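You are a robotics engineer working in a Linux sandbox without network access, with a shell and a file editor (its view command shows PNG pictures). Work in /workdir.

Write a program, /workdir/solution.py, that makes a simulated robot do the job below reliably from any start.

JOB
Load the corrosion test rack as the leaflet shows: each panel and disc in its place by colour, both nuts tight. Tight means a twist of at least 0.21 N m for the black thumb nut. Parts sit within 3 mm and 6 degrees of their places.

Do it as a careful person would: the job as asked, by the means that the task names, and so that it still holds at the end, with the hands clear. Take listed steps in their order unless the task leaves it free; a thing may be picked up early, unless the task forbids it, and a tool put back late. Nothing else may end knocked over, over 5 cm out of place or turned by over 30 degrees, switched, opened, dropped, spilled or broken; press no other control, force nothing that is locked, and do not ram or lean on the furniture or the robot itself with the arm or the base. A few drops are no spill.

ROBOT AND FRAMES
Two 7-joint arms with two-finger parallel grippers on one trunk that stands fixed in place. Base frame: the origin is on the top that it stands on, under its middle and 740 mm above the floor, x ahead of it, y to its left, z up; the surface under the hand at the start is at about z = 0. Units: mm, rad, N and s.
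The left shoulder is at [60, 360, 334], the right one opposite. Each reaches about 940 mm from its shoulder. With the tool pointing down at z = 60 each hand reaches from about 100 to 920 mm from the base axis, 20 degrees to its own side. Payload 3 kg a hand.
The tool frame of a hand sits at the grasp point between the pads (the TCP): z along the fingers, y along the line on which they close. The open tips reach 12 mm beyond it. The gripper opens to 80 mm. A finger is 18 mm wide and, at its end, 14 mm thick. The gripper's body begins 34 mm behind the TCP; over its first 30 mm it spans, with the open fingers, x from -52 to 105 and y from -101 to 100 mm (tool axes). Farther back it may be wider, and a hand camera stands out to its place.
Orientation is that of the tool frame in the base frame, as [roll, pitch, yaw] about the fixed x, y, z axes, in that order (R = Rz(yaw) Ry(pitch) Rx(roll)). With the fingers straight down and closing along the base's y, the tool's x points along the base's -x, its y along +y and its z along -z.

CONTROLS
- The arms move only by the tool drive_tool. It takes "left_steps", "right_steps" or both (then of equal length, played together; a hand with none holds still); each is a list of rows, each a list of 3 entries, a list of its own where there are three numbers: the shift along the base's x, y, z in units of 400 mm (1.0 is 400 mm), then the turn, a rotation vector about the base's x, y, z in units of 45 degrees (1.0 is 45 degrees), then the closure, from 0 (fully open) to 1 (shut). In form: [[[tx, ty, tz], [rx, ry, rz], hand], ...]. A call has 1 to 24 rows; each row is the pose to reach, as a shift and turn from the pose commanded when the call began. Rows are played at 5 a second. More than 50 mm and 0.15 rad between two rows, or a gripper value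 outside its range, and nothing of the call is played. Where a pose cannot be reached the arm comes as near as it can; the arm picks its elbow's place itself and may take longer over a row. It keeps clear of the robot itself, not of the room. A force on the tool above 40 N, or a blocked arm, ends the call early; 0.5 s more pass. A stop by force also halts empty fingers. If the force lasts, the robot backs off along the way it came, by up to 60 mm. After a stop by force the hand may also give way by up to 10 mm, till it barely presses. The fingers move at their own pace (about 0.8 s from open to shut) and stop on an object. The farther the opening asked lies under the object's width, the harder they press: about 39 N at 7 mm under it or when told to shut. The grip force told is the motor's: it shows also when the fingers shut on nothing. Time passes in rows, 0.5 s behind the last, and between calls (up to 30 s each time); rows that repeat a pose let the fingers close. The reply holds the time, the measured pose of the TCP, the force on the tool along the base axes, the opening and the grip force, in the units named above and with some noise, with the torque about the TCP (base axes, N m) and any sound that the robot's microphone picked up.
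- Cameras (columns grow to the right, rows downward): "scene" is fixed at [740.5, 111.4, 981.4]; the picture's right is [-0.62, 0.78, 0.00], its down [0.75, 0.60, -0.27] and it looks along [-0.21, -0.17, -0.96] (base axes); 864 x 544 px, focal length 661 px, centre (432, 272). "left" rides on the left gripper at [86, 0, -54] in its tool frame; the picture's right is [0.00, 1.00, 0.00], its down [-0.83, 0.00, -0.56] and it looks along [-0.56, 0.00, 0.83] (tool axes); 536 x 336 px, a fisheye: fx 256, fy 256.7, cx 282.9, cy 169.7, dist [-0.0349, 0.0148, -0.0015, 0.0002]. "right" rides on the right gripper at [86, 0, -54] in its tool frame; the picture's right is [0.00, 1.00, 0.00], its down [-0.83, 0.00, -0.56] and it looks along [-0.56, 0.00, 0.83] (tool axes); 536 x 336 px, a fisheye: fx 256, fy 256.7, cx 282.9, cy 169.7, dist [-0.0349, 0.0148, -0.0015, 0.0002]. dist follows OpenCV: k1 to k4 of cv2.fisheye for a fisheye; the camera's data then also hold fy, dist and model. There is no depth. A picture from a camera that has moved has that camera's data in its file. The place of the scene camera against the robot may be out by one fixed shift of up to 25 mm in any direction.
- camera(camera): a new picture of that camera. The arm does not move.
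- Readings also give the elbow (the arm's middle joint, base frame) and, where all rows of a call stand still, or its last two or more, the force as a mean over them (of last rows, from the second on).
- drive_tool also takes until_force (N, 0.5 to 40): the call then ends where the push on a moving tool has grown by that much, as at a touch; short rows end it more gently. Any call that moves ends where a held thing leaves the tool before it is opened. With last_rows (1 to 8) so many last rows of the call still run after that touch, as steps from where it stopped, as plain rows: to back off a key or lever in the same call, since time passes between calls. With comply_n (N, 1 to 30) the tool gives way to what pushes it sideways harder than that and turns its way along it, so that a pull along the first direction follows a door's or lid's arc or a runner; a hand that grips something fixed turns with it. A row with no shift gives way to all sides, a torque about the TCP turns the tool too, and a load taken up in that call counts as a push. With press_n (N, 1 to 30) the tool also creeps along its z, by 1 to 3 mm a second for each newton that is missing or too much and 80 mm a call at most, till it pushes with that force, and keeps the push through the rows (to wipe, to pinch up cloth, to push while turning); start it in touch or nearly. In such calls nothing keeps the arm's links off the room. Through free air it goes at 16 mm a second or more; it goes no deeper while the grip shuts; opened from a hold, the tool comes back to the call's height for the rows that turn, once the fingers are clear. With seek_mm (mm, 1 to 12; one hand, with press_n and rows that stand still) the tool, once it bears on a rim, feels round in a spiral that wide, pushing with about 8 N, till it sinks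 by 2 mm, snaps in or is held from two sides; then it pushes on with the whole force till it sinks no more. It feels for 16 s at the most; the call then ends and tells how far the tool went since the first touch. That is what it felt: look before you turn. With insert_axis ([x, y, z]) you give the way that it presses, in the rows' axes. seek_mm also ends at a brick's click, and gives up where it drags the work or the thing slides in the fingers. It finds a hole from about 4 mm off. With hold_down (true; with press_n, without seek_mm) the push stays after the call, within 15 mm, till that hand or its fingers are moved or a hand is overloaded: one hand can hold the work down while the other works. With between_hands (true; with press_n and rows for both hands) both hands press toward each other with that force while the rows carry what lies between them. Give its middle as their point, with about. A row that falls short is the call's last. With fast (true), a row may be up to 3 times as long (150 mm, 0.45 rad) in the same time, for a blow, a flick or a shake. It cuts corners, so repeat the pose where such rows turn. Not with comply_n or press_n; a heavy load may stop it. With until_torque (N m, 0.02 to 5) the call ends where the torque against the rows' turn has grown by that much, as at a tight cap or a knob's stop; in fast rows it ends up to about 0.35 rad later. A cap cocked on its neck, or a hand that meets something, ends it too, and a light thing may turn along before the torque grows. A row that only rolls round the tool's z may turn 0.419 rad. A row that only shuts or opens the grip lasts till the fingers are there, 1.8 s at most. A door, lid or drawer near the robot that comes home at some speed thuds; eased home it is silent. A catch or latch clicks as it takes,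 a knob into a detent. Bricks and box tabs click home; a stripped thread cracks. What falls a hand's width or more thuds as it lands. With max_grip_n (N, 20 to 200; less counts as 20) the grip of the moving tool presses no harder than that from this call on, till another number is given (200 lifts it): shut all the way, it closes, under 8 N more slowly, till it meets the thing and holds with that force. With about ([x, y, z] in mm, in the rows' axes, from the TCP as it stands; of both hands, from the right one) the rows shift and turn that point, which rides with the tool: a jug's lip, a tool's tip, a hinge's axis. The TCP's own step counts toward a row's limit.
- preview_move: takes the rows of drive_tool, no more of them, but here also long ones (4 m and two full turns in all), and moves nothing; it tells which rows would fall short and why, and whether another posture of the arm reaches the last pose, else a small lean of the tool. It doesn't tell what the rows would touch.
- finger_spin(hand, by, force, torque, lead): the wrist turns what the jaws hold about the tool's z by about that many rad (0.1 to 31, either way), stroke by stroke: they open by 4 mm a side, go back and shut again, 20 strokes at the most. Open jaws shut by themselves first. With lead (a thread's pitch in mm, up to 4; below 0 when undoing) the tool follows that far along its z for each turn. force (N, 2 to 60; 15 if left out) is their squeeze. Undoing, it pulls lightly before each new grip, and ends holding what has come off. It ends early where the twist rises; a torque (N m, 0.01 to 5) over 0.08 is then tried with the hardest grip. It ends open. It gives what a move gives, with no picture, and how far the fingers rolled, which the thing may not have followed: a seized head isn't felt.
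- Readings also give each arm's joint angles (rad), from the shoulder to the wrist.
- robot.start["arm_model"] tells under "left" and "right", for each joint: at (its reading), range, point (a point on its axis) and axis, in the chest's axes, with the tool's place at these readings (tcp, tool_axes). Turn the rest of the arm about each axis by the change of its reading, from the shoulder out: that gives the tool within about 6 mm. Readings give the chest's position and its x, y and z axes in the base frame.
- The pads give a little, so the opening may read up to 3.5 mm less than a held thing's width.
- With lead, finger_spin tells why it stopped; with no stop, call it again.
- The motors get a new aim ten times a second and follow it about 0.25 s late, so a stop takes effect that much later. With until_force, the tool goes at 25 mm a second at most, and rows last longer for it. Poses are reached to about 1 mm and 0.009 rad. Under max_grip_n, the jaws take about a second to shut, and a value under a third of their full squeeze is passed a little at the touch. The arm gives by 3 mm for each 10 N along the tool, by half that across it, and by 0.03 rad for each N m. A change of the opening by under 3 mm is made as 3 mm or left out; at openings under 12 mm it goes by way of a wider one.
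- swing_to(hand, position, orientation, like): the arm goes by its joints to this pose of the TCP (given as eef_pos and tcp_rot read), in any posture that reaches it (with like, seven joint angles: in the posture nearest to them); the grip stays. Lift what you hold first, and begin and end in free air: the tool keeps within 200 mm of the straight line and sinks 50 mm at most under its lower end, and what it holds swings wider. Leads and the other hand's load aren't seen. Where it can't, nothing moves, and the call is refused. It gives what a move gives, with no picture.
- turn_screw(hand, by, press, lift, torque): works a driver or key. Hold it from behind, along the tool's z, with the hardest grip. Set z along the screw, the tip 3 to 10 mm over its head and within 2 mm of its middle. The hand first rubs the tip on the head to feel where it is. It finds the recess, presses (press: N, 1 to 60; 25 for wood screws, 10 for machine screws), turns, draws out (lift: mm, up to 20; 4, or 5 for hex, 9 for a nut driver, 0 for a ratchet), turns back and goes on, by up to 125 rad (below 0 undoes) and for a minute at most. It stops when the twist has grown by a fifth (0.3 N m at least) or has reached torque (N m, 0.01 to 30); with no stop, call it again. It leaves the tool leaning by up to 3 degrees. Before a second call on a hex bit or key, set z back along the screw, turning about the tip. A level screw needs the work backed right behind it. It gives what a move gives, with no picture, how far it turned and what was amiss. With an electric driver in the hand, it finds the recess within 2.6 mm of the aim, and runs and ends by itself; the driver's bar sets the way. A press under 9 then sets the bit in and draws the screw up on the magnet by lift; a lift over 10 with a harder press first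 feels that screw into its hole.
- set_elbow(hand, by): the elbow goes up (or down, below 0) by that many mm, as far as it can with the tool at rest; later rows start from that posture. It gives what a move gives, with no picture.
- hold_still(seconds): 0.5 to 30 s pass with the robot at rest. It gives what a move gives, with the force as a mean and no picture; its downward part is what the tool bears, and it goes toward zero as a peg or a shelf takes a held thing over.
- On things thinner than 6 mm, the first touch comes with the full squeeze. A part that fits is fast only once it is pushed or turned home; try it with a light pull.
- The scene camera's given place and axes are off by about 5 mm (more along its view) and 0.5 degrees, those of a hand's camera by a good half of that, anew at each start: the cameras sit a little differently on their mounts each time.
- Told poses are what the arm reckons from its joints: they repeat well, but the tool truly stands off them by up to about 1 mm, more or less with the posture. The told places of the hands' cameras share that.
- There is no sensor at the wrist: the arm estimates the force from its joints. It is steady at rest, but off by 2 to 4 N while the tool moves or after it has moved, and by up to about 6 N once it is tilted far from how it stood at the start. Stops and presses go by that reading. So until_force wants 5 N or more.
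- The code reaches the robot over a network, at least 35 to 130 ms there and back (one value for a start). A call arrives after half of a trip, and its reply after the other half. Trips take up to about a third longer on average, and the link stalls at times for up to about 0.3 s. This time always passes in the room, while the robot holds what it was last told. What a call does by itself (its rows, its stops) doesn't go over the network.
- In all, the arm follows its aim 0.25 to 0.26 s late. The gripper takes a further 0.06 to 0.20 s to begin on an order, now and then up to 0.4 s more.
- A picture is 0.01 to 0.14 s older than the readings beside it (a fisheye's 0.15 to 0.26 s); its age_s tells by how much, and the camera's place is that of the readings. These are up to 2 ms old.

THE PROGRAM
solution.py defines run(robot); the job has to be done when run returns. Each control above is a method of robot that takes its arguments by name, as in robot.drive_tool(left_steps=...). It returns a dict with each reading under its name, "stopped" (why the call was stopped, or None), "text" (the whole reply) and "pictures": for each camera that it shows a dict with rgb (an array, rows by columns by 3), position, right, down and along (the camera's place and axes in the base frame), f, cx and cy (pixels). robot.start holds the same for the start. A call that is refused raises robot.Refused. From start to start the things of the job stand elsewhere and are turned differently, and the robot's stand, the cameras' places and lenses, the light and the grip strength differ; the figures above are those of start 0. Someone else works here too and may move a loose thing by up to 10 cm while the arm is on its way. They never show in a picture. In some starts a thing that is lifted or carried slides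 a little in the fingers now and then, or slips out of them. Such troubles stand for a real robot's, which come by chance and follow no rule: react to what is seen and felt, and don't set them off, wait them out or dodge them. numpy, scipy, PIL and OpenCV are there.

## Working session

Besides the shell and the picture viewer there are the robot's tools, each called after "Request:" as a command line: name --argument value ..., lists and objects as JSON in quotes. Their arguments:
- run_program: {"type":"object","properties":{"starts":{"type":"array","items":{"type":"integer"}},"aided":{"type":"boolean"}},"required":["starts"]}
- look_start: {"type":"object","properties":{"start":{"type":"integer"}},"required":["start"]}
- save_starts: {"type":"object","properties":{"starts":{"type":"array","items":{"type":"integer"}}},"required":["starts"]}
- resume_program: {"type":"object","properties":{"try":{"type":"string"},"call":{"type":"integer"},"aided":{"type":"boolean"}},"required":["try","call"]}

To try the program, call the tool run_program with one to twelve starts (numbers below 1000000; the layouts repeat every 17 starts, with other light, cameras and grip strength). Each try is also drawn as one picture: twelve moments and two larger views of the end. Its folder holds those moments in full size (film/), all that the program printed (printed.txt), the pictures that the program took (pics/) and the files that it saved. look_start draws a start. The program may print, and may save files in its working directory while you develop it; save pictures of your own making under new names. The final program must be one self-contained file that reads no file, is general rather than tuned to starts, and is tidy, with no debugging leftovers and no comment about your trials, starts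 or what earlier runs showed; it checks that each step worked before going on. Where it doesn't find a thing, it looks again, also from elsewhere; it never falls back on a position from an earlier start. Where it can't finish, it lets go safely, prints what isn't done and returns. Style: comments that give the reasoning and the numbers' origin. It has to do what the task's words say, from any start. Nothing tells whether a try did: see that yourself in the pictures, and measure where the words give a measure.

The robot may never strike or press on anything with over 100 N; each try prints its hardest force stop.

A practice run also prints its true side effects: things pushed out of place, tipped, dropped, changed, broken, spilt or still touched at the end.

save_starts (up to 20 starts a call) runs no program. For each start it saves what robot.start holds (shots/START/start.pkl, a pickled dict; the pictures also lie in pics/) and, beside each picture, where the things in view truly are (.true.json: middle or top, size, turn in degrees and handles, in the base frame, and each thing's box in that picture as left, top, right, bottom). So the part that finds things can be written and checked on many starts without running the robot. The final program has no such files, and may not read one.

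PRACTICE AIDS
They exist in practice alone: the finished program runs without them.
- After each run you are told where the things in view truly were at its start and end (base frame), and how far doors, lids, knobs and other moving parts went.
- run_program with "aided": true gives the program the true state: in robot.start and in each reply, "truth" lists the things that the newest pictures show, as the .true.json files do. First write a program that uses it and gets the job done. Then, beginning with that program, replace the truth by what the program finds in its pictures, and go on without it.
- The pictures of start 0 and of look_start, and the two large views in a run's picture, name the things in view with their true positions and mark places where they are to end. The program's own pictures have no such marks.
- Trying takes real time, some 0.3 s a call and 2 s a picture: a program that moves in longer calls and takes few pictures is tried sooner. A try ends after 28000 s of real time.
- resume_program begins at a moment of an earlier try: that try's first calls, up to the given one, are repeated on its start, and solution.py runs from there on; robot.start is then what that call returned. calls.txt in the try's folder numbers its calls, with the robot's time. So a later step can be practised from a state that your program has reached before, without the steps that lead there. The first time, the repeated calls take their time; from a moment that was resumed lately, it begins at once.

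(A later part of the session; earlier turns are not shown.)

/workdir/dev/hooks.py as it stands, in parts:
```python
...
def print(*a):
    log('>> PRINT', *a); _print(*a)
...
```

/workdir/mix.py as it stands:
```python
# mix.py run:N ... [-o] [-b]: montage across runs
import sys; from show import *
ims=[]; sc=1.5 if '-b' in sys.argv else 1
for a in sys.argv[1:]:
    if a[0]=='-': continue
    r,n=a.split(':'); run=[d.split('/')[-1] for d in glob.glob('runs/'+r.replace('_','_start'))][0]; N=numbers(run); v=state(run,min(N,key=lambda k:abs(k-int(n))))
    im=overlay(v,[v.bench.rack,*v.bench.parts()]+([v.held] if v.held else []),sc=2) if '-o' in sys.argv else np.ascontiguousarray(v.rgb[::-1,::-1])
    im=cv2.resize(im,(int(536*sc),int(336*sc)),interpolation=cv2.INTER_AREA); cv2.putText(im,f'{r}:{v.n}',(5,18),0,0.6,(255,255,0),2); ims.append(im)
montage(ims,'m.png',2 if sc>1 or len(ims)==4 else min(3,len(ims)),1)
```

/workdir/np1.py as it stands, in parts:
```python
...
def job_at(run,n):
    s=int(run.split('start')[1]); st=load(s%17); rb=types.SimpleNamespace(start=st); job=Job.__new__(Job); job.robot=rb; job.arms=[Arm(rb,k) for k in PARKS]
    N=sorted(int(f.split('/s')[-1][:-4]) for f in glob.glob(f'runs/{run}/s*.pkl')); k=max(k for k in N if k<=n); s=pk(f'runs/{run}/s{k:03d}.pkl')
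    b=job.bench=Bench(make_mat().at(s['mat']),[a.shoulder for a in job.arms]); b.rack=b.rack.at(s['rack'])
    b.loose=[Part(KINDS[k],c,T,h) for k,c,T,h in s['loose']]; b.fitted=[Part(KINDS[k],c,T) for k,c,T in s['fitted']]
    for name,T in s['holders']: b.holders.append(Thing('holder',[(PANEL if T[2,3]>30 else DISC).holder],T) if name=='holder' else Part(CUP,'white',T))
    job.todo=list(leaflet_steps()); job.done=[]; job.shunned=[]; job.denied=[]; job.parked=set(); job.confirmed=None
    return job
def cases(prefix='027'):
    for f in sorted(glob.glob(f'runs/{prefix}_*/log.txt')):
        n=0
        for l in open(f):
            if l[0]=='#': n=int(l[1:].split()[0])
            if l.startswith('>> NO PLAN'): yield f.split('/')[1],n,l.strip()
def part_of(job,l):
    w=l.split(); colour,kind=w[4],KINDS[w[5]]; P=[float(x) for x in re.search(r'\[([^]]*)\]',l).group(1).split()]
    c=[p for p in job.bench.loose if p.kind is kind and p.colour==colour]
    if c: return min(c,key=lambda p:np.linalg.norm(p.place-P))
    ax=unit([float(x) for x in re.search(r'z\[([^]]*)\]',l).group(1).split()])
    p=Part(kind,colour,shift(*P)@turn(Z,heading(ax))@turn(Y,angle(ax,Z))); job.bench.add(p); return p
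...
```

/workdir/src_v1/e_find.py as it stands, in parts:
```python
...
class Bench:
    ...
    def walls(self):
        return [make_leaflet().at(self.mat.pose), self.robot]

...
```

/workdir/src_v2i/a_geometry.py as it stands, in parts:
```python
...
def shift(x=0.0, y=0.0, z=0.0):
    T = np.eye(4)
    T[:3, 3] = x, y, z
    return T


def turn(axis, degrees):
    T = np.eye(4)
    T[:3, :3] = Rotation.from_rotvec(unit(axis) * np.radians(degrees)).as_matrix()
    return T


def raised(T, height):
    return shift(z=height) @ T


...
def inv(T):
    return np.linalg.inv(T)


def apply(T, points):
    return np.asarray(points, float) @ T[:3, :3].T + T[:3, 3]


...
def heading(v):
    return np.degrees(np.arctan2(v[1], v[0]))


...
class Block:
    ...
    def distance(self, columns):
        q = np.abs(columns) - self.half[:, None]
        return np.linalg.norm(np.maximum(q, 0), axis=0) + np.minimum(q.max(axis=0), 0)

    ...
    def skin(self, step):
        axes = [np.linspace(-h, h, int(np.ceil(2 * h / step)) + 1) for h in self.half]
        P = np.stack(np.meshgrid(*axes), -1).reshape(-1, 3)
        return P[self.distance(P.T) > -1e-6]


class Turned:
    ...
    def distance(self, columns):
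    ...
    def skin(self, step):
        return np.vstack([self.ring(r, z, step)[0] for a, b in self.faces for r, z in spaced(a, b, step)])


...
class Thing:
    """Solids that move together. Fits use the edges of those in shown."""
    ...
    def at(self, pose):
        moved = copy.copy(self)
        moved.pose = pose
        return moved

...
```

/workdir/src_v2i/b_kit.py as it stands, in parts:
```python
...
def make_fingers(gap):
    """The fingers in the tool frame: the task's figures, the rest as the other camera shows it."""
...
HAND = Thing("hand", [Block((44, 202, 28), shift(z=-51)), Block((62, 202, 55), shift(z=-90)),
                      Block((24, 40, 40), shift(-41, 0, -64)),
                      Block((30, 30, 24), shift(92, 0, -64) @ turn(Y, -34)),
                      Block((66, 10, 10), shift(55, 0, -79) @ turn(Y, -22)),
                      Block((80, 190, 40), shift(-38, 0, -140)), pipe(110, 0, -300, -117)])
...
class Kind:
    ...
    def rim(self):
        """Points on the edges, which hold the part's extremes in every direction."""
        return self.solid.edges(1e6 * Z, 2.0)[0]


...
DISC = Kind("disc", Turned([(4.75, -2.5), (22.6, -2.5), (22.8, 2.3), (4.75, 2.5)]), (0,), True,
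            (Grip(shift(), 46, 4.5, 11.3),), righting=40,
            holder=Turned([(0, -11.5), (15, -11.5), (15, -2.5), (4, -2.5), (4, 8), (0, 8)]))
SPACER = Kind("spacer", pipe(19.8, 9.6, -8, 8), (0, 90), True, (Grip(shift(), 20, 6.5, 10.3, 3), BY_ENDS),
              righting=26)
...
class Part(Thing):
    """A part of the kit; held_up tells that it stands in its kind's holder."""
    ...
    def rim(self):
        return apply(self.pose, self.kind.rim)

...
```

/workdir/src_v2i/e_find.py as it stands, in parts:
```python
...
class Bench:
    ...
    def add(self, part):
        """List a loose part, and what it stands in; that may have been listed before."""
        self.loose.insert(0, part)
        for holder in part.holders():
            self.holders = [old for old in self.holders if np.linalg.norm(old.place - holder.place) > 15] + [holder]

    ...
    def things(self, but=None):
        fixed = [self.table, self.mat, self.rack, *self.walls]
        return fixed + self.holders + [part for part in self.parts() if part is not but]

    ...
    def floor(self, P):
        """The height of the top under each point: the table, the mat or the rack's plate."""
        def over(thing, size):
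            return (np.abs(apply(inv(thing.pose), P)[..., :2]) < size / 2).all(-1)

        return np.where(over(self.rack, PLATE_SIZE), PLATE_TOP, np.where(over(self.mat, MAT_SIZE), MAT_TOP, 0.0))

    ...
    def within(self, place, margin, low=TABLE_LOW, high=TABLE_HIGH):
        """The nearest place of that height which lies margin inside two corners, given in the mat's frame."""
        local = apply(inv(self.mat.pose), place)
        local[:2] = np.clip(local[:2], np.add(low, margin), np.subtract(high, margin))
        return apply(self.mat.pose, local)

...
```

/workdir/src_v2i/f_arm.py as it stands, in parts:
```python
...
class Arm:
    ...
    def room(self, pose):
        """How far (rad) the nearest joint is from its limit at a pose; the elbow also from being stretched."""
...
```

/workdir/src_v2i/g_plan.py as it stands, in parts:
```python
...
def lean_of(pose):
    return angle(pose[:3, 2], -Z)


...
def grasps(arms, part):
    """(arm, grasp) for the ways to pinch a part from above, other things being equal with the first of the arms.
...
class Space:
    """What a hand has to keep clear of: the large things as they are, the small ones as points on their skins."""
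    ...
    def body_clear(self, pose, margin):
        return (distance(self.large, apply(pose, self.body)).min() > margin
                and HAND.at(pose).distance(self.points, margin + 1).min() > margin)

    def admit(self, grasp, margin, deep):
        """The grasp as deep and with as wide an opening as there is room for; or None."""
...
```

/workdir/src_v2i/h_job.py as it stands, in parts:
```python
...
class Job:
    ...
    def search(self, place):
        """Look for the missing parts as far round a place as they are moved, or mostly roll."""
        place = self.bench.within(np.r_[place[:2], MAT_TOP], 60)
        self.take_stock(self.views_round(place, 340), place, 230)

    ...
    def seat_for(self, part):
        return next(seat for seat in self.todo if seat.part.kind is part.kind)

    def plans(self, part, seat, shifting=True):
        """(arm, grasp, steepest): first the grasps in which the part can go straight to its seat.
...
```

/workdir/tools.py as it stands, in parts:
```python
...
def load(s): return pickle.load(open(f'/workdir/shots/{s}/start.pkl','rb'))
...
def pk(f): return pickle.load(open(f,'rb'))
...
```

View /workdir/v/m.png

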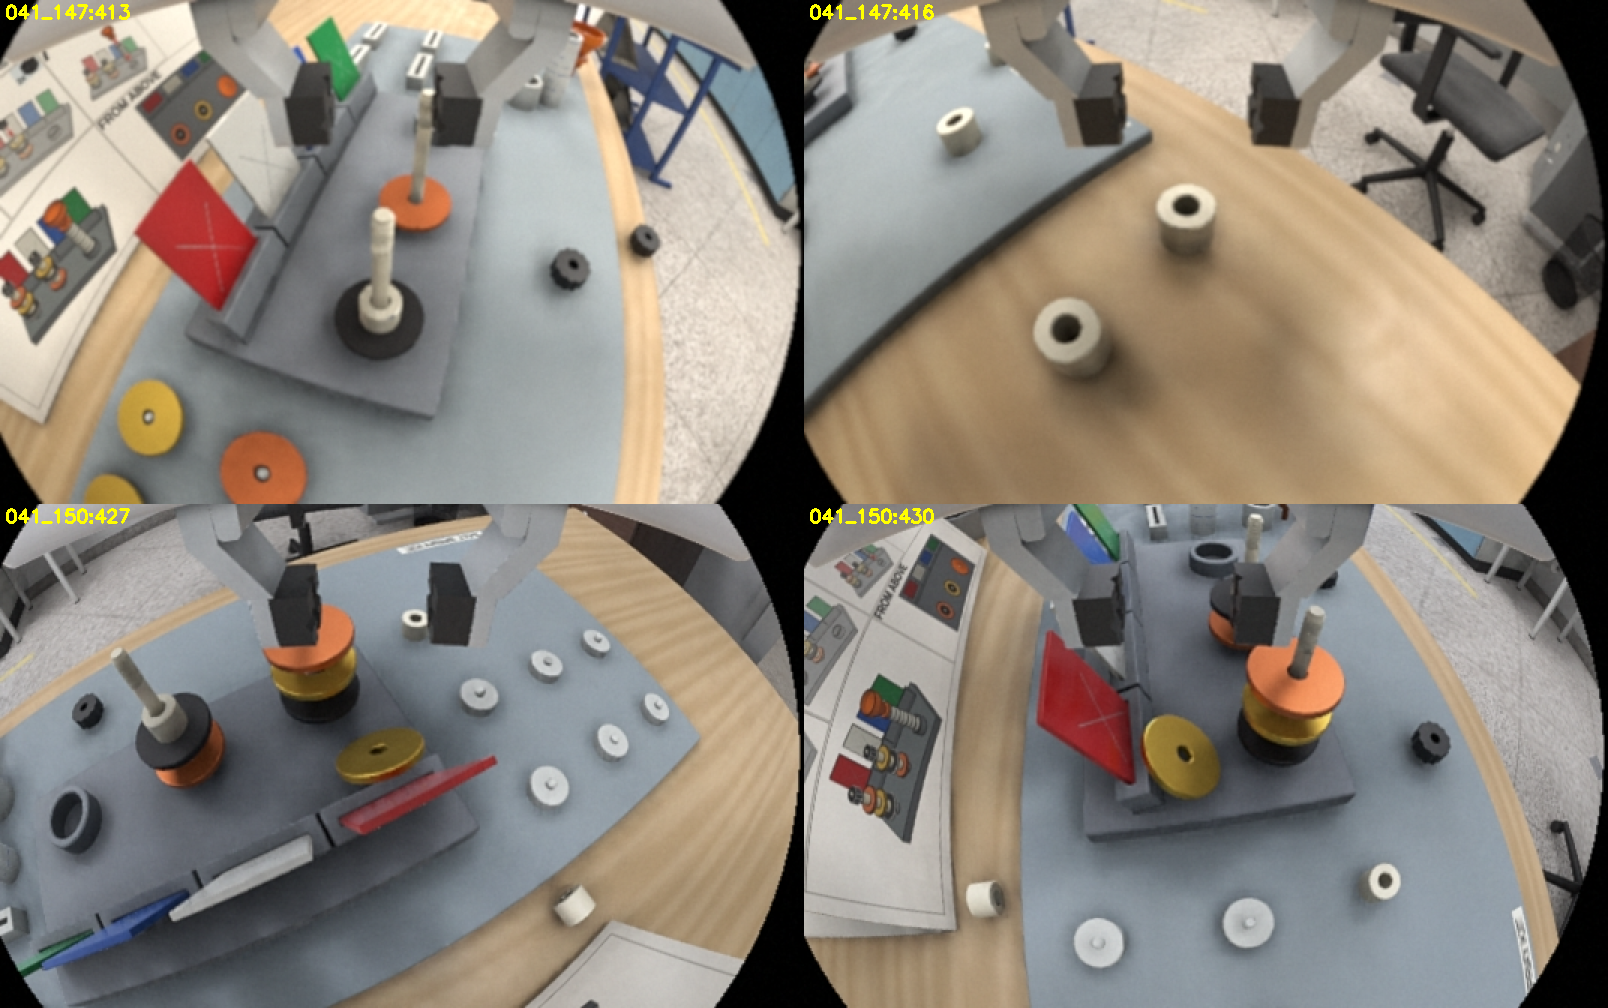

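```bash
cd /workdir && python3 mix.py 041_147:432 041_147:435 -b; cat np1.py; cat dev/resume.py; cat exp/e34.py; cat dev/drops.py
```

```text
# the NO PLAN states of run 027: restore, and say why
from tools import *
import sys,time,glob,types,re
g=src(); globals().update(g)
KINDS={k.name:k for k in (PANEL,DISC,SPACER,NUT,TUBE,FUNNEL,CUP)}
def job_at(run,n):
    s=int(run.split('start')[1]); st=load(s%17); rb=types.SimpleNamespace(start=st); job=Job.__new__(Job); job.robot=rb; job.arms=[Arm(rb,k) for k in PARKS]
    N=sorted(int(f.split('/s')[-1][:-4]) for f in glob.glob(f'runs/{run}/s*.pkl')); k=max(k for k in N if k<=n); s=pk(f'runs/{run}/s{k:03d}.pkl')
    b=job.bench=Bench(make_mat().at(s['mat']),[a.shoulder for a in job.arms]); b.rack=b.rack.at(s['rack'])
    b.loose=[Part(KINDS[k],c,T,h) for k,c,T,h in s['loose']]; b.fitted=[Part(KINDS[k],c,T) for k,c,T in s['fitted']]
    for name,T in s['holders']: b.holders.append(Thing('holder',[(PANEL if T[2,3]>30 else DISC).holder],T) if name=='holder' else Part(CUP,'white',T))
    job.todo=list(leaflet_steps()); job.done=[]; job.shunned=[]; job.denied=[]; job.parked=set(); job.confirmed=None
    return job
def cases(prefix='027'):
    for f in sorted(glob.glob(f'runs/{prefix}_*/log.txt')):
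        n=0
        for l in open(f):
            if l[0]=='#': n=int(l[1:].split()[0])
            if l.startswith('>> NO PLAN'): yield f.split('/')[1],n,l.strip()
def part_of(job,l):
    w=l.split(); colour,kind=w[4],KINDS[w[5]]; P=[float(x) for x in re.search(r'\[([^]]*)\]',l).group(1).split()]
    c=[p for p in job.bench.loose if p.kind is kind and p.colour==colour]
    if c: return min(c,key=lambda p:np.linalg.norm(p.place-P))
    ax=unit([float(x) for x in re.search(r'z\[([^]]*)\]',l).group(1).split()])
    p=Part(kind,colour,shift(*P)@turn(Z,heading(ax))@turn(Y,angle(ax,Z))); job.bench.add(p); return p
def plot(job,part,sc=1.0):
    b=job.bench; im=np.full((440,820,3),255,np.uint8); M=inv(b.mat.pose)
    def px(P): q=apply(M,P); return np.c_[q[:,1]+400,q[:,0]+240].astype(int)
    for th,c in [(b.mat,(200,220,230)),(b.rack,(150,150,150))]+[(h,(0,160,0)) for h in b.holders]+[(p,(0,0,255)) for p in b.parts()]+[(part,(255,0,0))]:
        for s in th.solids[:1]: cv2.polylines(im,[cv2.convexHull(px(apply(th.pose@s.at,s.skin(5))).astype(np.int32))],True,c,2)
    cv2.line(im,(100,30),(750,30),(0,0,0),1)
    for a in job.arms: cv2.circle(im,tuple(int(x) for x in px(a.shoulder[None])[0]),110,(0,0,0),1)
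    return im
if __name__=='__main__':
  ims=[]
  for run,n,l in cases():
    job=job_at(run,n); p=part_of(job,l); sp=Space(job.bench,p); why=Counter()
    for arm,gr in grasps(job.arms,p):
        if not sp.body_clear(gr.pose,6): why['leaflet' if distance(job.bench.walls[:1],apply(gr.pose,sp.body)).min()<6 else 'body-large' if distance(sp.large,apply(gr.pose,sp.body)).min()<6 else 'body-small']+=1
        elif not sp.admit(gr,1.5,False): why['fingers']+=1
        elif min(arm.room(gr.pose),arm.room(raised(gr.pose,130)))<=0.1: why['reach']+=1
        else: why['onward']+=1
    print(run,n,p.name,apply(inv(job.bench.mat.pose),p.place).round(),round(p.tilt),dict(why))
    im=plot(job,p); cv2.putText(im,f'{run[-3:]}:{n}',(5,430),0,1,(0,0,0),2); ims.append(im)
  montage(ims,'m.png',3,0.55)


def restore(robot, run_name, n, hold=True):
    """a Job in the state that the picture call n (or the last before it) of an earlier run had"""
    import glob
    d = f'/workdir/runs/{run_name}'
    N = sorted(int(f.split('/s')[-1][:-4]) for f in glob.glob(d + '/s*.pkl'))
    KINDS = {k.name: k for k in (PANEL, DISC, SPACER, NUT, TUBE, FUNNEL, CUP)}
    job = Job.__new__(Job); job.robot = robot
    pics = robot.start.get('pictures') or {}
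    for side in PARKS:
        if side not in pics: pics[side] = robot.camera(camera=side)['pictures'][side]
    robot.start['pictures'] = pics
    job.arms = [Arm(robot, side) for side in PARKS]
    import os, types
    first = types.SimpleNamespace(start=pickle.load(open('/workdir/shots/0/start.pkl', 'rb')))
    for a in job.arms:
        b = Arm(first, a.side)
        for key in ('zero', 'pivots', 'axes', 'tool_at_zero', 'mid_roll', 'shoulder', 'other_shoulder'): setattr(a, key, getattr(b, key))
    for k in N:
        if k > n: break
        s = pickle.load(open(f'{d}/s{k:03d}.pkl', 'rb')); side = pickle.load(open(f'{d}/p{k:03d}.pkl', 'rb'))['side']
        arm = job.arms[side == 'left']; arm.mount, arm.cast = s['mount'], s['cast']
    b = job.bench = Bench(make_mat().at(s['mat']), [a.shoulder for a in job.arms]); b.rack = b.rack.at(s['rack'])
    b.loose = [Part(KINDS[k], c, T, h) for k, c, T, h in s['loose']]
    for name, T in s['holders']:
        if name == 'holder': b.holders.append(Thing('holder', [(PANEL if T[2, 3] > 30 else DISC).holder], T))
        else: b.holders.append(Part(CUP, 'white', T))
    job.todo = list(leaflet_steps()); k = len(s['fitted']); job.done, job.todo = job.todo[:k], job.todo[k:]; b.fitted = [x.settled for x in job.done]
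    job.parked, job.shunned, job.denied, job.confirmed = set(), [], [], None
    if s['held'] and hold:
        arm.held = Part(KINDS[s['held'][0]], s['held'][1], s['held'][2]); arm.width = arm.gap; arm.opening = 0.0
    return job
def advance(job):
    job.done.append(job.todo.pop(0)); job.bench.fitted.append(job.done[-1].settled)
def run(robot):
    try: experiment(Spy(robot))
    except Exception:
        log(traceback.format_exc()); _print(traceback.format_exc()[-700:])
def experiment(robot):
    t = robot.start['t']; log('>> t', t)
    job = restore(robot, *(('036_start104', 461) if t < 1200 else ('036_start113', 624)), hold=False)
    arm = job.arms[t < 1200]; seat = job.todo[0]; arm.width = 26.7; log('>> seat', seat.name)
    job.parked.add(job.other(arm))
    down = np.r_[arm.pose[:2, 3], seat.part.place[2] + 7]
    job.wrench(arm, down)
    job.let_go(arm, Z); job.check_seat(arm, seat); advance(job)
    job.work_off(); job.review(); job.leave()


# practice only: every part is dropped once on its way, to exercise the recoveries
import random
_drop = {'armed': None, 'done': set()}
_rng = random.Random()
_pick0, _drive0, _run0 = Job.pick, Arm.drive, Job.run
def _pick(job, part, seat):
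    r = _pick0(job, part, seat)
    if r and seat.name not in _drop['done'] and seat is job.todo[0]:
        _drop['done'].add(seat.name); _drop['armed'] = r[0]
    return r
def _drive(arm, poses, **options):
    if _drop['armed'] is arm and arm.held is not None and len(poses) > 6 and not options:
        _drop['armed'] = None
        k = _rng.randint(2, min(8, len(poses) - 3))
        rows = arm.rows(poses[:k + 2])
        for row in rows[k - 1:]: row[2] = float(1 - min(80, arm.width + 14) / 80)
        arm.note(arm.robot.drive_tool(**{arm.side + '_steps': rows})); arm.aim = arm.pose
        log('>> DROPPED', arm.held.name, arm.pose[:3, 3])
        arm.robot.hold_still(seconds=1)
        arm.jaws(0)
        return True
    return _drive0(arm, poses, **options)
Job.pick, Arm.drive = _pick, _drive
_check0 = Job.check_seat
Job.tighten = lambda job, arm, seat: None
Job.check_seat = lambda job, arm, seat: None if seat.part.kind is NUT else _check0(job, arm, seat)
def _run1(job):
    _rng.seed(int(abs(job.arms[0].pose[0, 3]) * 10))
    job.survey()
    job.persist(job.make_room, job.todo[0])
    T = job.todo
    order = [T[i] for i in ORDER]
    job.todo = order + [s for s in T if s not in order]
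    _drop['done'] |= {T[i].name for i in SPARED(_rng)}
    for seat in order:
        try:
            job.persist(job.fill, seat); _print('ok', seat.name, round(job.robot.t)); log('>> OK', seat.name)
            job.bench.fitted.append(seat.settled if seat.part.kind is not NUT else seat.part.at(raised(seat.part.pose, 8)))
        except (Hopeless, job.robot.Refused) as e:
            print('HOPELESS', seat.name, e)
            job.leave()
        job.done.append(job.todo.pop(0))
Job.run = _run1
ORDER = [0, 1, 2, 3, 4, 5, 16, 18, 19]
SPARED = lambda rng: rng.sample(range(4), 2)
```

View /workdir/v/m.png

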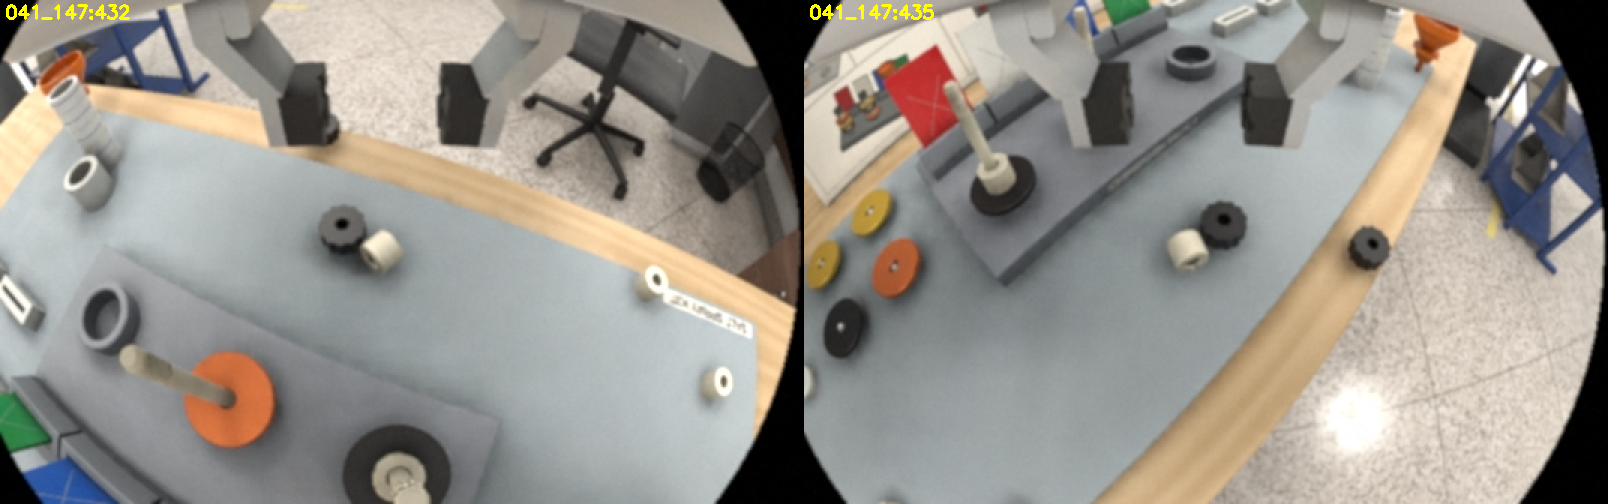

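```bash
cd /workdir && cat > np2.py <<'EOF'
from np1 import *
for run,n,l in cases('041'):
    job=job_at(run,n); p=part_of(job,l); sp=Space(job.bench,p); why=Counter(); b=job.bench
    for arm,gr in grasps(job.arms[:1],p):
        if not sp.body_clear(gr.pose,6):
            if distance(job.bench.walls[:1],apply(gr.pose,sp.body)).min()<6: k='leaflet'
            elif distance(sp.large,apply(gr.pose,sp.body)).min()<6: k='body-large'
            else: k='body-small'
        elif not sp.admit(gr,1.5,False): k='fingers'
        elif min(arm.room(gr.pose),arm.room(raised(gr.pose,130)))<=0.1: k='reach'
        else: k='onward'
        why[k]+=1
        R=inv(b.rack.pose)@gr.pose
        if p.kind is DISC and abs(R[1,1])>0.85 and lean_of(gr.pose)<25:
            d=[round(float(Thing('x',[s],gr.pose).distance(sp.points).min())) for s in HAND.solids]
            print(k,'closing',R[:3,1].round(2),'z',R[:3,2].round(2),'body',d,'leaflet',round(distance(job.bench.walls[:1],apply(gr.pose,sp.body)).min()),'fing',[round(float(make_fingers(54).at(gr.pose@shift(z=-bk)).distance(sp.points).min()),1) for bk in (0,6)],round(arm.room(gr.pose),2))
    print(run,n,p.name,apply(inv(b.rack.pose),p.place).round(),round(p.tilt),dict(why))
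EOF
python3 np2.py | awk '!s[$0]++' | head -50
```

```text
041_start147 612 white spacer [144. -44.  18.] 90 {'body-small': 208, 'body-large': 174, 'fingers': 24}
body-small closing [-0.  1.  0.] z [-0.35 -0.   -0.94] body [-6, -11, -12, 21, 27, 30, 27] leaflet 30 fing [1.8, 5.7] 0.85
body-small closing [-0.  1.  0.] z [-0.22 -0.   -0.98] body [0, 1, -12, 18, 21, 30, 30] leaflet 30 fing [2.0, 5.0] 0.75
body-small closing [-0.  1.  0.] z [-0.09 -0.   -1.  ] body [6, 12, -9, 17, 17, 30, 30] leaflet 30 fing [2.6, 4.7] 0.66
body-small closing [-0.  1.  0.] z [ 0.04  0.   -1.  ] body [12, 15, 0, 23, 13, 30, 30] leaflet 30 fing [2.5, 4.7] 0.57
body-small closing [-0.  1.  0.] z [ 0.17  0.   -0.99] body [8, 5, 7, 30, 11, 30, 30] leaflet 30 fing [3.4, 4.3] 0.5
body-small closing [-0.22  0.96  0.15] z [-0.35  0.07 -0.93] body [-5, -8, -12, 20, 26, 30, 27] leaflet 30 fing [-2.2, 0.7] 0.87
body-small closing [ 0.21  0.97 -0.15] z [-0.35 -0.07 -0.93] body [-13, -15, -12, 17, 24, 23, 26] leaflet 30 fing [2.2, 3.1] 0.85
body-small closing [-0.22  0.96  0.15] z [-0.23  0.1  -0.97] body [2, 4, -12, 17, 20, 30, 30] leaflet 30 fing [-2.5, -0.1] 0.78
body-small closing [ 0.21  0.97 -0.15] z [-0.23 -0.1  -0.97] body [-8, -15, -11, 13, 18, 25, 30] leaflet 30 fing [2.3, 3.0] 0.74
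body-small closing [ 0. -1.  0.] z [-0.35 -0.   -0.94] body [-6, -11, 15, 15, 1, 30, 27] leaflet 30 fing [1.8, 5.7] 0.38
body-small closing [-0.22  0.96  0.15] z [-0.11  0.13 -0.99] body [7, 15, -7, 16, 16, 30, 30] leaflet 30 fing [-2.2, -0.6] 0.69
body-small closing [-0.  1.  0.] z [ 0.3   0.   -0.96] body [2, -4, 14, 30, 10, 30, 30] leaflet 30 fing [3.9, 4.3] 0.43
body-small closing [ 0.21  0.97 -0.15] z [-0.11 -0.13 -0.99] body [-2, -8, -10, 11, 13, 27, 30] leaflet 30 fing [2.5, 2.6] 0.66
body-small closing [ 0. -1.  0.] z [-0.22 -0.   -0.98] body [0, 1, 6, 12, 1, 30, 30] leaflet 30 fing [2.0, 5.0] 0.35
body-small closing [ 0. -1.  0.] z [-0.09 -0.   -1.  ] body [6, 12, -1, 15, 1, 30, 30] leaflet 30 fing [2.6, 4.7] 0.3
body-small closing [-0.22  0.96  0.15] z [ 0.02  0.16 -0.99] body [1, 10, 1, 22, 12, 30, 30] leaflet 30 fing [-1.8, -0.6] 0.63
body-small closing [ 0.21  0.97 -0.15] z [ 0.02 -0.16 -0.99] body [4, 3, -3, 19, 10, 30, 30] leaflet 30 fing [2.6, 2.6] 0.59
body-small closing [ 0. -1.  0.] z [ 0.04  0.   -1.  ] body [12, 15, -9, 12, 1, 30, 30] leaflet 30 fing [2.5, 4.7] 0.24
body-small closing [-0.  1.  0.] z [ 0.42  0.   -0.91] body [-4, -13, 23, 30, 11, 30, 30] leaflet 30 fing [2.0, 2.0] 0.23
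body-small closing [-0.22  0.96  0.15] z [ 0.15  0.18 -0.97] body [-3, 1, 8, 30, 10, 30, 30] leaflet 30 fing [-1.6, -0.8] 0.59
body-small closing [-0.41  0.86  0.29] z [-0.38  0.13 -0.92] body [-5, -6, -12, 26, 30, 30, 28] leaflet 30 fing [-5.1, -1.1] 0.91
body-small closing [ 0.21  0.97 -0.15] z [ 0.15 -0.18 -0.97] body [5, 3, 4, 29, 7, 30, 30] leaflet 30 fing [2.5, 2.5] 0.51
body-small closing [-0.21 -0.97  0.15] z [-0.35 -0.07 -0.93] body [-13, -15, 13, 18, 1, 23, 26] leaflet 30 fing [2.2, 3.1] 0.71
body-small closing [ 0.4   0.87 -0.29] z [-0.37 -0.13 -0.92] body [-14, -18, -11, 5, 19, 24, 25] leaflet 30 fing [-1.8, -1.0] 0.86
body-small closing [-0.41  0.86  0.29] z [-0.26  0.19 -0.95] body [2, 6, -12, 23, 30, 30, 30] leaflet 30 fing [-5.0, -1.5] 0.83
body-small closing [ 0. -1.  0.] z [ 0.17  0.   -0.99] body [8, 5, -12, 2, 4, 30, 30] leaflet 30 fing [3.4, 4.3] 0.09
body-small closing [-0.21 -0.97  0.15] z [-0.23 -0.1  -0.97] body [-8, -15, 5, 13, 1, 27, 30] leaflet 30 fing [2.3, 3.0] 0.74
body-small closing [ 0.4   0.87 -0.29] z [-0.26 -0.19 -0.95] body [-14, -22, -8, 1, 10, 16, 26] leaflet 30 fing [-1.8, -1.8] 0.77
body-small closing [-0.22  0.96  0.15] z [ 0.27  0.21 -0.94] body [-8, -6, 16, 30, 9, 30, 30] leaflet 30 fing [-1.4, -1.1] 0.59
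body-small closing [-0.41  0.86  0.29] z [-0.15  0.25 -0.96] body [1, 16, -6, 23, 28, 30, 30] leaflet 30 fing [-4.9, -2.2] 0.76
body-small closing [-0.21 -0.97  0.15] z [-0.11 -0.13 -0.99] body [-2, -8, -3, 16, 1, 30, 30] leaflet 30 fing [2.5, 2.6] 0.66
body-small closing [ 0.21  0.97 -0.15] z [ 0.28 -0.2  -0.94] body [0, -5, 12, 30, 6, 30, 30] leaflet 30 fing [1.6, 1.6] 0.36
body-small closing [ 0.4   0.87 -0.29] z [-0.15 -0.25 -0.96] body [-14, -22, -12, -1, 4, 16, 26] leaflet 30 fing [-1.9, -1.9] 0.69
body-small closing [ 0.22 -0.96 -0.15] z [-0.35  0.07 -0.93] body [-5, -8, 14, 13, 1, 30, 27] leaflet 30 fing [-2.2, 0.7] 0.05
body-small closing [ 0. -1.  0.] z [ 0.3   0.   -0.96] body [2, -4, -2, 3, 9, 30, 30] leaflet 30 fing [3.9, 4.3] -0.03
body-small closing [ 0.22 -0.96 -0.15] z [-0.23  0.1  -0.97] body [2, 4, 4, 12, 1, 30, 30] leaflet 30 fing [-2.5, -0.1] -0.03
body-small closing [-0.21 -0.97  0.15] z [ 0.02 -0.16 -0.99] body [4, 3, -9, 14, 1, 30, 30] leaflet 30 fing [2.6, 2.6] 0.59
body-small closing [-0.41  0.86  0.29] z [-0.03  0.3  -0.95] body [-3, 10, 2, 28, 27, 30, 30] leaflet 30 fing [-4.9, -3.0] 0.71
body-small closing [ 0.4   0.87 -0.29] z [-0.03 -0.3  -0.95] body [-12, -16, -5, 10, 1, 18, 29] leaflet 30 fing [-2.1, -2.1] 0.64
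body-small closing [ 0.22 -0.96 -0.15] z [-0.11  0.13 -0.99] body [7, 15, -3, 15, 1, 30, 30] leaflet 30 fing [-2.2, -0.6] -0.15
body-small closing [-0.4  -0.87  0.29] z [-0.37 -0.13 -0.92] body [-14, -18, 14, 22, 1, 17, 25] leaflet 30 fing [-1.8, -1.0] 0.86
body-small closing [-0.41  0.86  0.29] z [ 0.09  0.35 -0.93] body [-6, 1, 9, 30, 26, 30, 30] leaflet 30 fing [-5.0, -3.6] 0.68
body-small closing [-0.4  -0.87  0.29] z [-0.26 -0.19 -0.95] body [-14, -22, 5, 17, -1, 16, 26] leaflet 30 fing [-1.8, -1.8] 0.76
body-small closing [ 0. -1.  0.] z [ 0.42  0.   -0.91] body [-4, -13, 7, 8, 16, 30, 30] leaflet 30 fing [2.0, 2.0] -0.1
body-small closing [-0.21 -0.97  0.15] z [ 0.15 -0.18 -0.97] body [5, 3, -12, 4, 3, 30, 30] leaflet 30 fing [2.5, 2.5] 0.51
body-small closing [ 0.22 -0.96 -0.15] z [ 0.02  0.16 -0.99] body [1, 10, -8, 10, 1, 30, 30] leaflet 30 fing [-1.8, -0.6] -0.34
body-small closing [ 0.4   0.87 -0.29] z [ 0.09 -0.35 -0.93] body [-9, -7, 1, 22, -2, 21, 30] leaflet 30 fing [-2.3, -2.3] 0.62
body-small closing [-0.4  -0.87  0.29] z [-0.15 -0.25 -0.96] body [-14, -22, -2, 17, -1, 17, 26] leaflet 30 fing [-1.9, -1.9] 0.69
body-small closing [ 0.22 -0.96 -0.15] z [ 0.15  0.18 -0.97] body [-3, 1, -12, 1, 4, 30, 30] leaflet 30 fing [-1.6, -0.8] -0.64
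```

```bash
cd /workdir && cat > mc.py <<'EOF'
# Monte Carlo of landing places: which have no plan
from np1 import *
from multiprocessing import Pool
import pickle
cv2.setNumThreads(1)
RUNS=[f'041_start{s}' for s in (134,145,147,148,149,150,152,153,154)]
def case(i):
    rng=np.random.default_rng(i); run=RUNS[i%len(RUNS)]
    n=0; picks=[]
    for l in open(f'runs/{run}/log.txt'):
        if l[0]=='#': n=int(l[1:].split()[0])
        if l.startswith('>> PICKED') and l.split()[4] in ('disc','spacer','nut'): picks.append((n,l))
    n,l=picks[rng.integers(len(picks))]; job=job_at(run,n); b=job.bench; old=part_of(job,'>> x '+l[3:]); b.loose.remove(old)
    job.todo=job.todo[len(b.fitted):]; goal=apply(b.rack.pose,job.todo[0].part.place); things=b.things()
    def gap(p): return distance(things,p.skin(2.5)+0.3*Z).min()
    def stand(p):
        r=p.rim(); return p.at(raised(p.pose,(b.floor(r)-r[:,2]).max()))
    while True:
        P=old.place+(goal-old.place)*rng.uniform(0,1.1)+rng.normal(0,45,3)
        tilt=0 if old.kind is DISC else rng.choice([0,90,90] if old.kind is SPACER else [0,90,180])
        p=stand(Part(old.kind,old.colour,shift(*P[:2])@turn(Z,rng.uniform(0,360))@turn(Y,tilt)))
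        if not np.allclose(b.within(p.place,15),p.place) or abs(b.floor(p.place)-p.rim()[:,2].min())>1 or gap(p)<0: continue
        if (tilt==90 and rng.random()<0.7) or rng.random()<0.2:
            for k in range(100):
                q=p.at(p.pose@shift(y=2))
                if gap(q)<0 or b.floor(q.place)!=b.floor(p.place) or not np.allclose(b.within(q.place,15),q.place): break
                p=q
        b.add(p); return job,p
def one(i):
    job,p=case(i); b=job.bench; t=time.time(); ok=any(job.plans(p,job.todo[0])); how='plan' if ok else 'NONE'
    if not ok:
        for q in list(b.loose):
            if q is not p and np.linalg.norm(q.place-p.place)<120:
                b.loose.remove(q); ok=any(job.plans(p,job.todo[0])); b.loose.append(q)
                if ok and any(job.plans(q,job.seat_for(q))): how='neighbour'; break
    return i,p.kind.name,round(p.tilt),how,apply(inv(b.rack.pose),p.place).round().astype(int).tolist(),len(b.fitted),round(heading(apply(inv(b.rack.pose),p.place+p.axis)-apply(inv(b.rack.pose),p.place))%180),round(time.time()-t)
if __name__=='__main__':
    ids=range(int(sys.argv[1])) if sys.argv[1].isdigit() else [r[0] for r in pk('mc0.pkl') if r[3]!='plan']
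    with Pool(2) as pool: R=pool.map(one,ids,1)
    if sys.argv[1].isdigit(): pickle.dump(R,open('mc0.pkl','wb'))
    print(sorted(Counter((r[1],r[2],r[3]) for r in R).items()))
    for r in R:
        if r[3]=='NONE': print(r)
EOF
OMP_NUM_THREADS=1 OPENBLAS_NUM_THREADS=1 timeout 570 python3 mc.py 300
```

```text
(no output)
```

```bash
cd /workdir && OMP_NUM_THREADS=1 OPENBLAS_NUM_THREADS=1 timeout 200 python3 -c "
from mc import *
for i in range(24):
    t=time.time(); print(one(i),round(time.time()-t),flush=True)"
```

```text
(0, 'spacer', 90, 'plan', [172, -92, 18], 15, 149, 22) 22
(1, 'spacer', 90, 'plan', [65, -133, 36], 10, 149, 0) 0
(2, 'disc', 0, 'plan', [100, -297, 10], 12, 0, 0) 0
(3, 'spacer', 0, 'plan', [149, -273, 16], 15, 0, 0) 0
(4, 'spacer', 90, 'NONE', [24, -177, 18], 14, 172, 19) 19
(5, 'spacer', 0, 'plan', [109, -220, 16], 10, 0, 0) 0
(6, 'spacer', 90, 'plan', [-18, -121, 36], 10, 74, 2) 2
(7, 'nut', 90, 'NONE', [30, -47, 39], 17, 135, 3) 3
(8, 'disc', 0, 'NONE', [-4, -97, 28], 13, 0, 3) 3
(9, 'spacer', 90, 'plan', [41, -129, 36], 10, 24, 3) 3
(10, 'spacer', 90, 'plan', [115, -35, 18], 14, 4, 0) 0
(11, 'disc', 0, 'neighbour', [48, -159, 10], 5, 0, 11) 11
(12, 'spacer', 0, 'plan', [101, -284, 16], 14, 0, 0) 0
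(13, 'nut', 180, 'NONE', [89, -81, 16], 16, 0, 6) 6
(14, 'disc', 0, 'plan', [74, -54, 28], 5, 0, 0) 0
(15, 'nut', 180, 'plan', [110, 77, 16], 16, 0, 2) 2
(16, 'disc', 0, 'NONE', [33, -159, 11], 12, 0, 10) 10
(17, 'disc', 0, 'plan', [-111, -182, 10], 13, 0, 0) 0
(18, 'nut', 90, 'plan', [173, -323, 21], 16, 23, 0) 0
(19, 'disc', 0, 'NONE', [3, -89, 29], 12, 0, 4) 4
(20, 'disc', 0, 'plan', [-104, -216, 11], 13, 0, 1) 1
(21, 'disc', 0, 'NONE', [-5, -38, 28], 8, 0, 3) 3
(22, 'spacer', 90, 'plan', [-136, -158, 10], 14, 176, 1) 1
(23, 'disc', 0, 'plan', [53, -213, 10], 4, 0, 0) 0
```

```bash
cd /workdir && cat > sl2.py <<'EOF'
import glob,re,numpy as np,pickle
for f in sorted(glob.glob('runs/0[234]*/log.txt')):
    run=f.split('/')[1]
    if run[:3] not in('022','023','026','036','038','041'): continue
    L=open(f).read().split('\n'); S=sorted(glob.glob(f'runs/{run}/s[0-9]*.pkl')); R=np.linalg.inv(pickle.load(open(S[len(S)//2],'rb'))['rack'])
    loc=lambda l:(R@np.r_[[float(x) for x in re.search(r'\[([^]]*)\]',l).group(1).replace(',',' ').split()],1])[:3].round().astype(int).tolist()
    for i,l in enumerate(L):
        if 'PRINT' in l and 'slipped' in l:
            name=re.search(r'the (\w+ \w+) slipped',l).group(1)
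            src=next((x for x in L[i::-1] if x.startswith('>> recognise '+name)),None)
            dst=next((x.split('->')[1] for x in L[i:i+60] if x.startswith('>> inspect '+name) and 'None' not in x),None)
            mv=next(x for x in L[i-2::-1] if ' drive ' in x)
            print(run[-3:],name,src and loc(src),'->',dst and loc(dst),dst and dst.split('z')[-1][:18],'| call',mv.split()[4],loc(mv[mv.index(' p['):]))
EOF
python3 sl2.py
```

```text
t70 blue panel [-57, 32, 73] -> None None | call n1 [-69, 33, 128]
101 steel disc [1, -256, 19] -> [1, -257, 19] [0.00 0.00 1.00] h | call n1 [1, -255, 54]
101 copper disc [-74, -322, 19] -> [-73, -322, 19] [-0.00 -0.00 1.00] | call n1 [-74, -321, 54]
t90 copper disc [0, -190, 19] -> [1, -189, 19] [0.00 -0.00 1.00]  | call n8 [19, -137, 150]
t90 brass disc [-75, -190, 19] -> [-74, -190, 19] [0.00 -0.00 1.00]  | call n1 [-75, -189, 54]
t90 orange funnel [181, 244, 45] -> [182, 243, 45] [-0.00 -0.01 1.00] | call n1 [180, 242, 109]
t90 orange funnel [182, 243, 45] -> None None | call n1 [180, 241, 109]
108 white spacer [155, -295, 16] -> [212, -316, 9] [-0.05 1.00 0.00]  | call n15 [121, -238, 152]
108 white spacer [157, -323, 17] -> [223, -340, 8] [-0.00 -0.00 1.00] | call n1 [159, -327, 160]
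107 copper disc [-75, -322, 19] -> [-73, -322, 19] [0.00 0.00 1.00] h | call n1 [-72, -322, 54]
113 red panel [-79, 292, 48] -> [-79, 291, 48] [-0.00 -0.00 1.00] | call n1 [-79, 291, 104]
113 white spacer [118, -415, 8] -> [74, -185, 17] [0.88 0.48 0.00] h | call n14 [43, -125, 151]
125 brass disc [-75, -256, 20] -> [-74, -255, 19] [0.00 -0.00 1.00]  | call n1 [-74, -254, 54]
125 black nut [193, -61, 16] -> [127, -41, 16] [0.00 -0.00 1.00]  | call n14 [98, -32, 152]
121 brass disc [-71, -190, 20] -> [-70, -190, 20] [0.00 0.00 1.00] h | call n1 [-69, -190, 54]
128 steel disc [1, -256, 19] -> [2, -256, 20] [0.00 -0.00 1.00]  | call n1 [2, -257, 54]
128 steel disc [1, -322, 19] -> [-4, -297, 19] [-0.01 0.00 1.00]  | call n17 [6, -293, 150]
131 white spacer [-114, -373, 8] -> None None | call n17 [-90, -315, 152]
132 steel disc [-1, -322, 19] -> [-11, -315, 20] [-0.01 0.00 1.00]  | call n17 [4, -285, 150]
132 steel disc [-11, -315, 20] -> [-32, -298, 19] [-0.00 0.01 1.00]  | call n1 [-14, -312, 53]
133 green panel [-4, 291, 48] -> [-7, 290, 49] [-0.02 -0.01 1.00] | call n1 [-4, 290, 105]
133 copper disc [-75, -322, 20] -> [-75, -321, 20] [-0.00 0.00 1.00]  | call n14 [-70, -307, 149]
147 steel disc [-2, -322, 19] -> [9, -265, 25] [0.05 -0.03 1.00]  | call n13 [14, -223, 150]
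147 copper disc [-77, -322, 19] -> [-77, -322, 19] [0.00 -0.00 1.00]  | call n18 [-70, -303, 149]
147 white spacer [172, -407, 8] -> [142, -45, 18] [-0.90 0.44 0.00]  | call n19 [75, -132, 151]
147 brass disc [-77, -256, 20] -> [-89, -282, 11] [-0.01 0.00 1.00]  | call n12 [-53, -219, 150]
147 steel disc [-1, -256, 19] -> [-1, -257, 19] [0.00 -0.00 1.00]  | call n1 [-1, -256, 54]
148 white spacer [205, -394, 8] -> [224, -405, 10] [1.00 -0.03 0.00]  | call n17 [179, -334, 151]
148 white spacer [164, -317, 16] -> [190, -325, 16] [0.17 -0.37 0.91]  | call n17 [162, -312, 151]
148 white spacer [190, -325, 16] -> [187, -331, 16] [0.00 0.00 1.00] h | call n17 [173, -297, 156]
150 brass disc [-75, -190, 20] -> [-20, -105, 42] [0.41 0.41 0.82] h | call n12 [1, -67, 150]
154 white spacer [33, -437, 8] -> [30, -384, 8] [0.00 0.00 1.00] h | call n17 [33, -326, 152]
154 copper disc [-74, -322, 19] -> [-27, -264, 15] [-0.08 -0.17 0.98] | call n17 [-23, -216, 150]
162 white spacer [-123, -374, 8] -> [-54, -252, 30] [-0.02 -0.01 1.00] | call n14 [-24, -199, 151]
```

```bash
cd /workdir; cat > np3.py <<'EOF'
from mc import *
def why(i):
    job,p=case(i); sp=Space(job.bench,p); w=Counter(); b=job.bench; bestc=(-99,)
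    for arm,gr in grasps(job.arms,p):
        pose=gr.pose@shift(z=-max(gr.spare,0))
        body=min(distance(sp.large,apply(pose,sp.body)).min(),HAND.at(pose).distance(sp.points,8).min())
        if body<0: w['body']+=1; continue
        f=make_fingers(gr.grip.width+8).at(pose); fl=distance(sp.large,f.skin(10)).min(); fs=f.distance(sp.points,8).min()
        r=min(arm.room(gr.pose),arm.room(raised(gr.pose,130)))
        w[('b' if body<6 else '')+('L' if fl<0.7 else '')+('s' if fs<1.5 else '')+('r' if r<=0.1 else '') or 'ok']+=1
    return i,p.name,round(p.tilt),apply(inv(b.rack.pose),p.place).round().tolist(),len(b.fitted),dict(w)
if __name__=='__main__':
    with Pool(2) as pool:
        for r in pool.imap(why,map(int,sys.argv[1:])): print(*r)
EOF
OMP_NUM_THREADS=1 OPENBLAS_NUM_THREADS=1 python3 np3.py 4 7 8 13 16 19 21
```

```text
4 white spacer 90 [24.0, -177.0, 18.0] 14 {'s': 113, 'body': 610, 'b': 2, 'bs': 24, 'sr': 63}
7 black nut 90 [30.0, -47.0, 39.0] 17 {'body': 780}
8 brass disc 0 [-4.0, -97.0, 28.0] 13 {'body': 716, 'bLs': 2, 'bLsr': 2}
13 black nut 180 [89.0, -81.0, 16.0] 16 {'body': 650, 'bL': 31, 'L': 32, 'Lr': 4, 'bLs': 2, 'bLr': 1}
16 copper disc 0 [33.0, -159.0, 11.0] 12 {'body': 604, 'bLs': 32, 'L': 7, 'Ls': 42, 'b': 2, 'bL': 8, 'bLsr': 8, 'bLr': 6, 'Lr': 5, 'Lsr': 6}
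19 copper disc 0 [3.0, -89.0, 29.0] 12 {'body': 720}
21 brass disc 0 [-5.0, -38.0, 28.0] 8 {'body': 718, 'b': 2}
```

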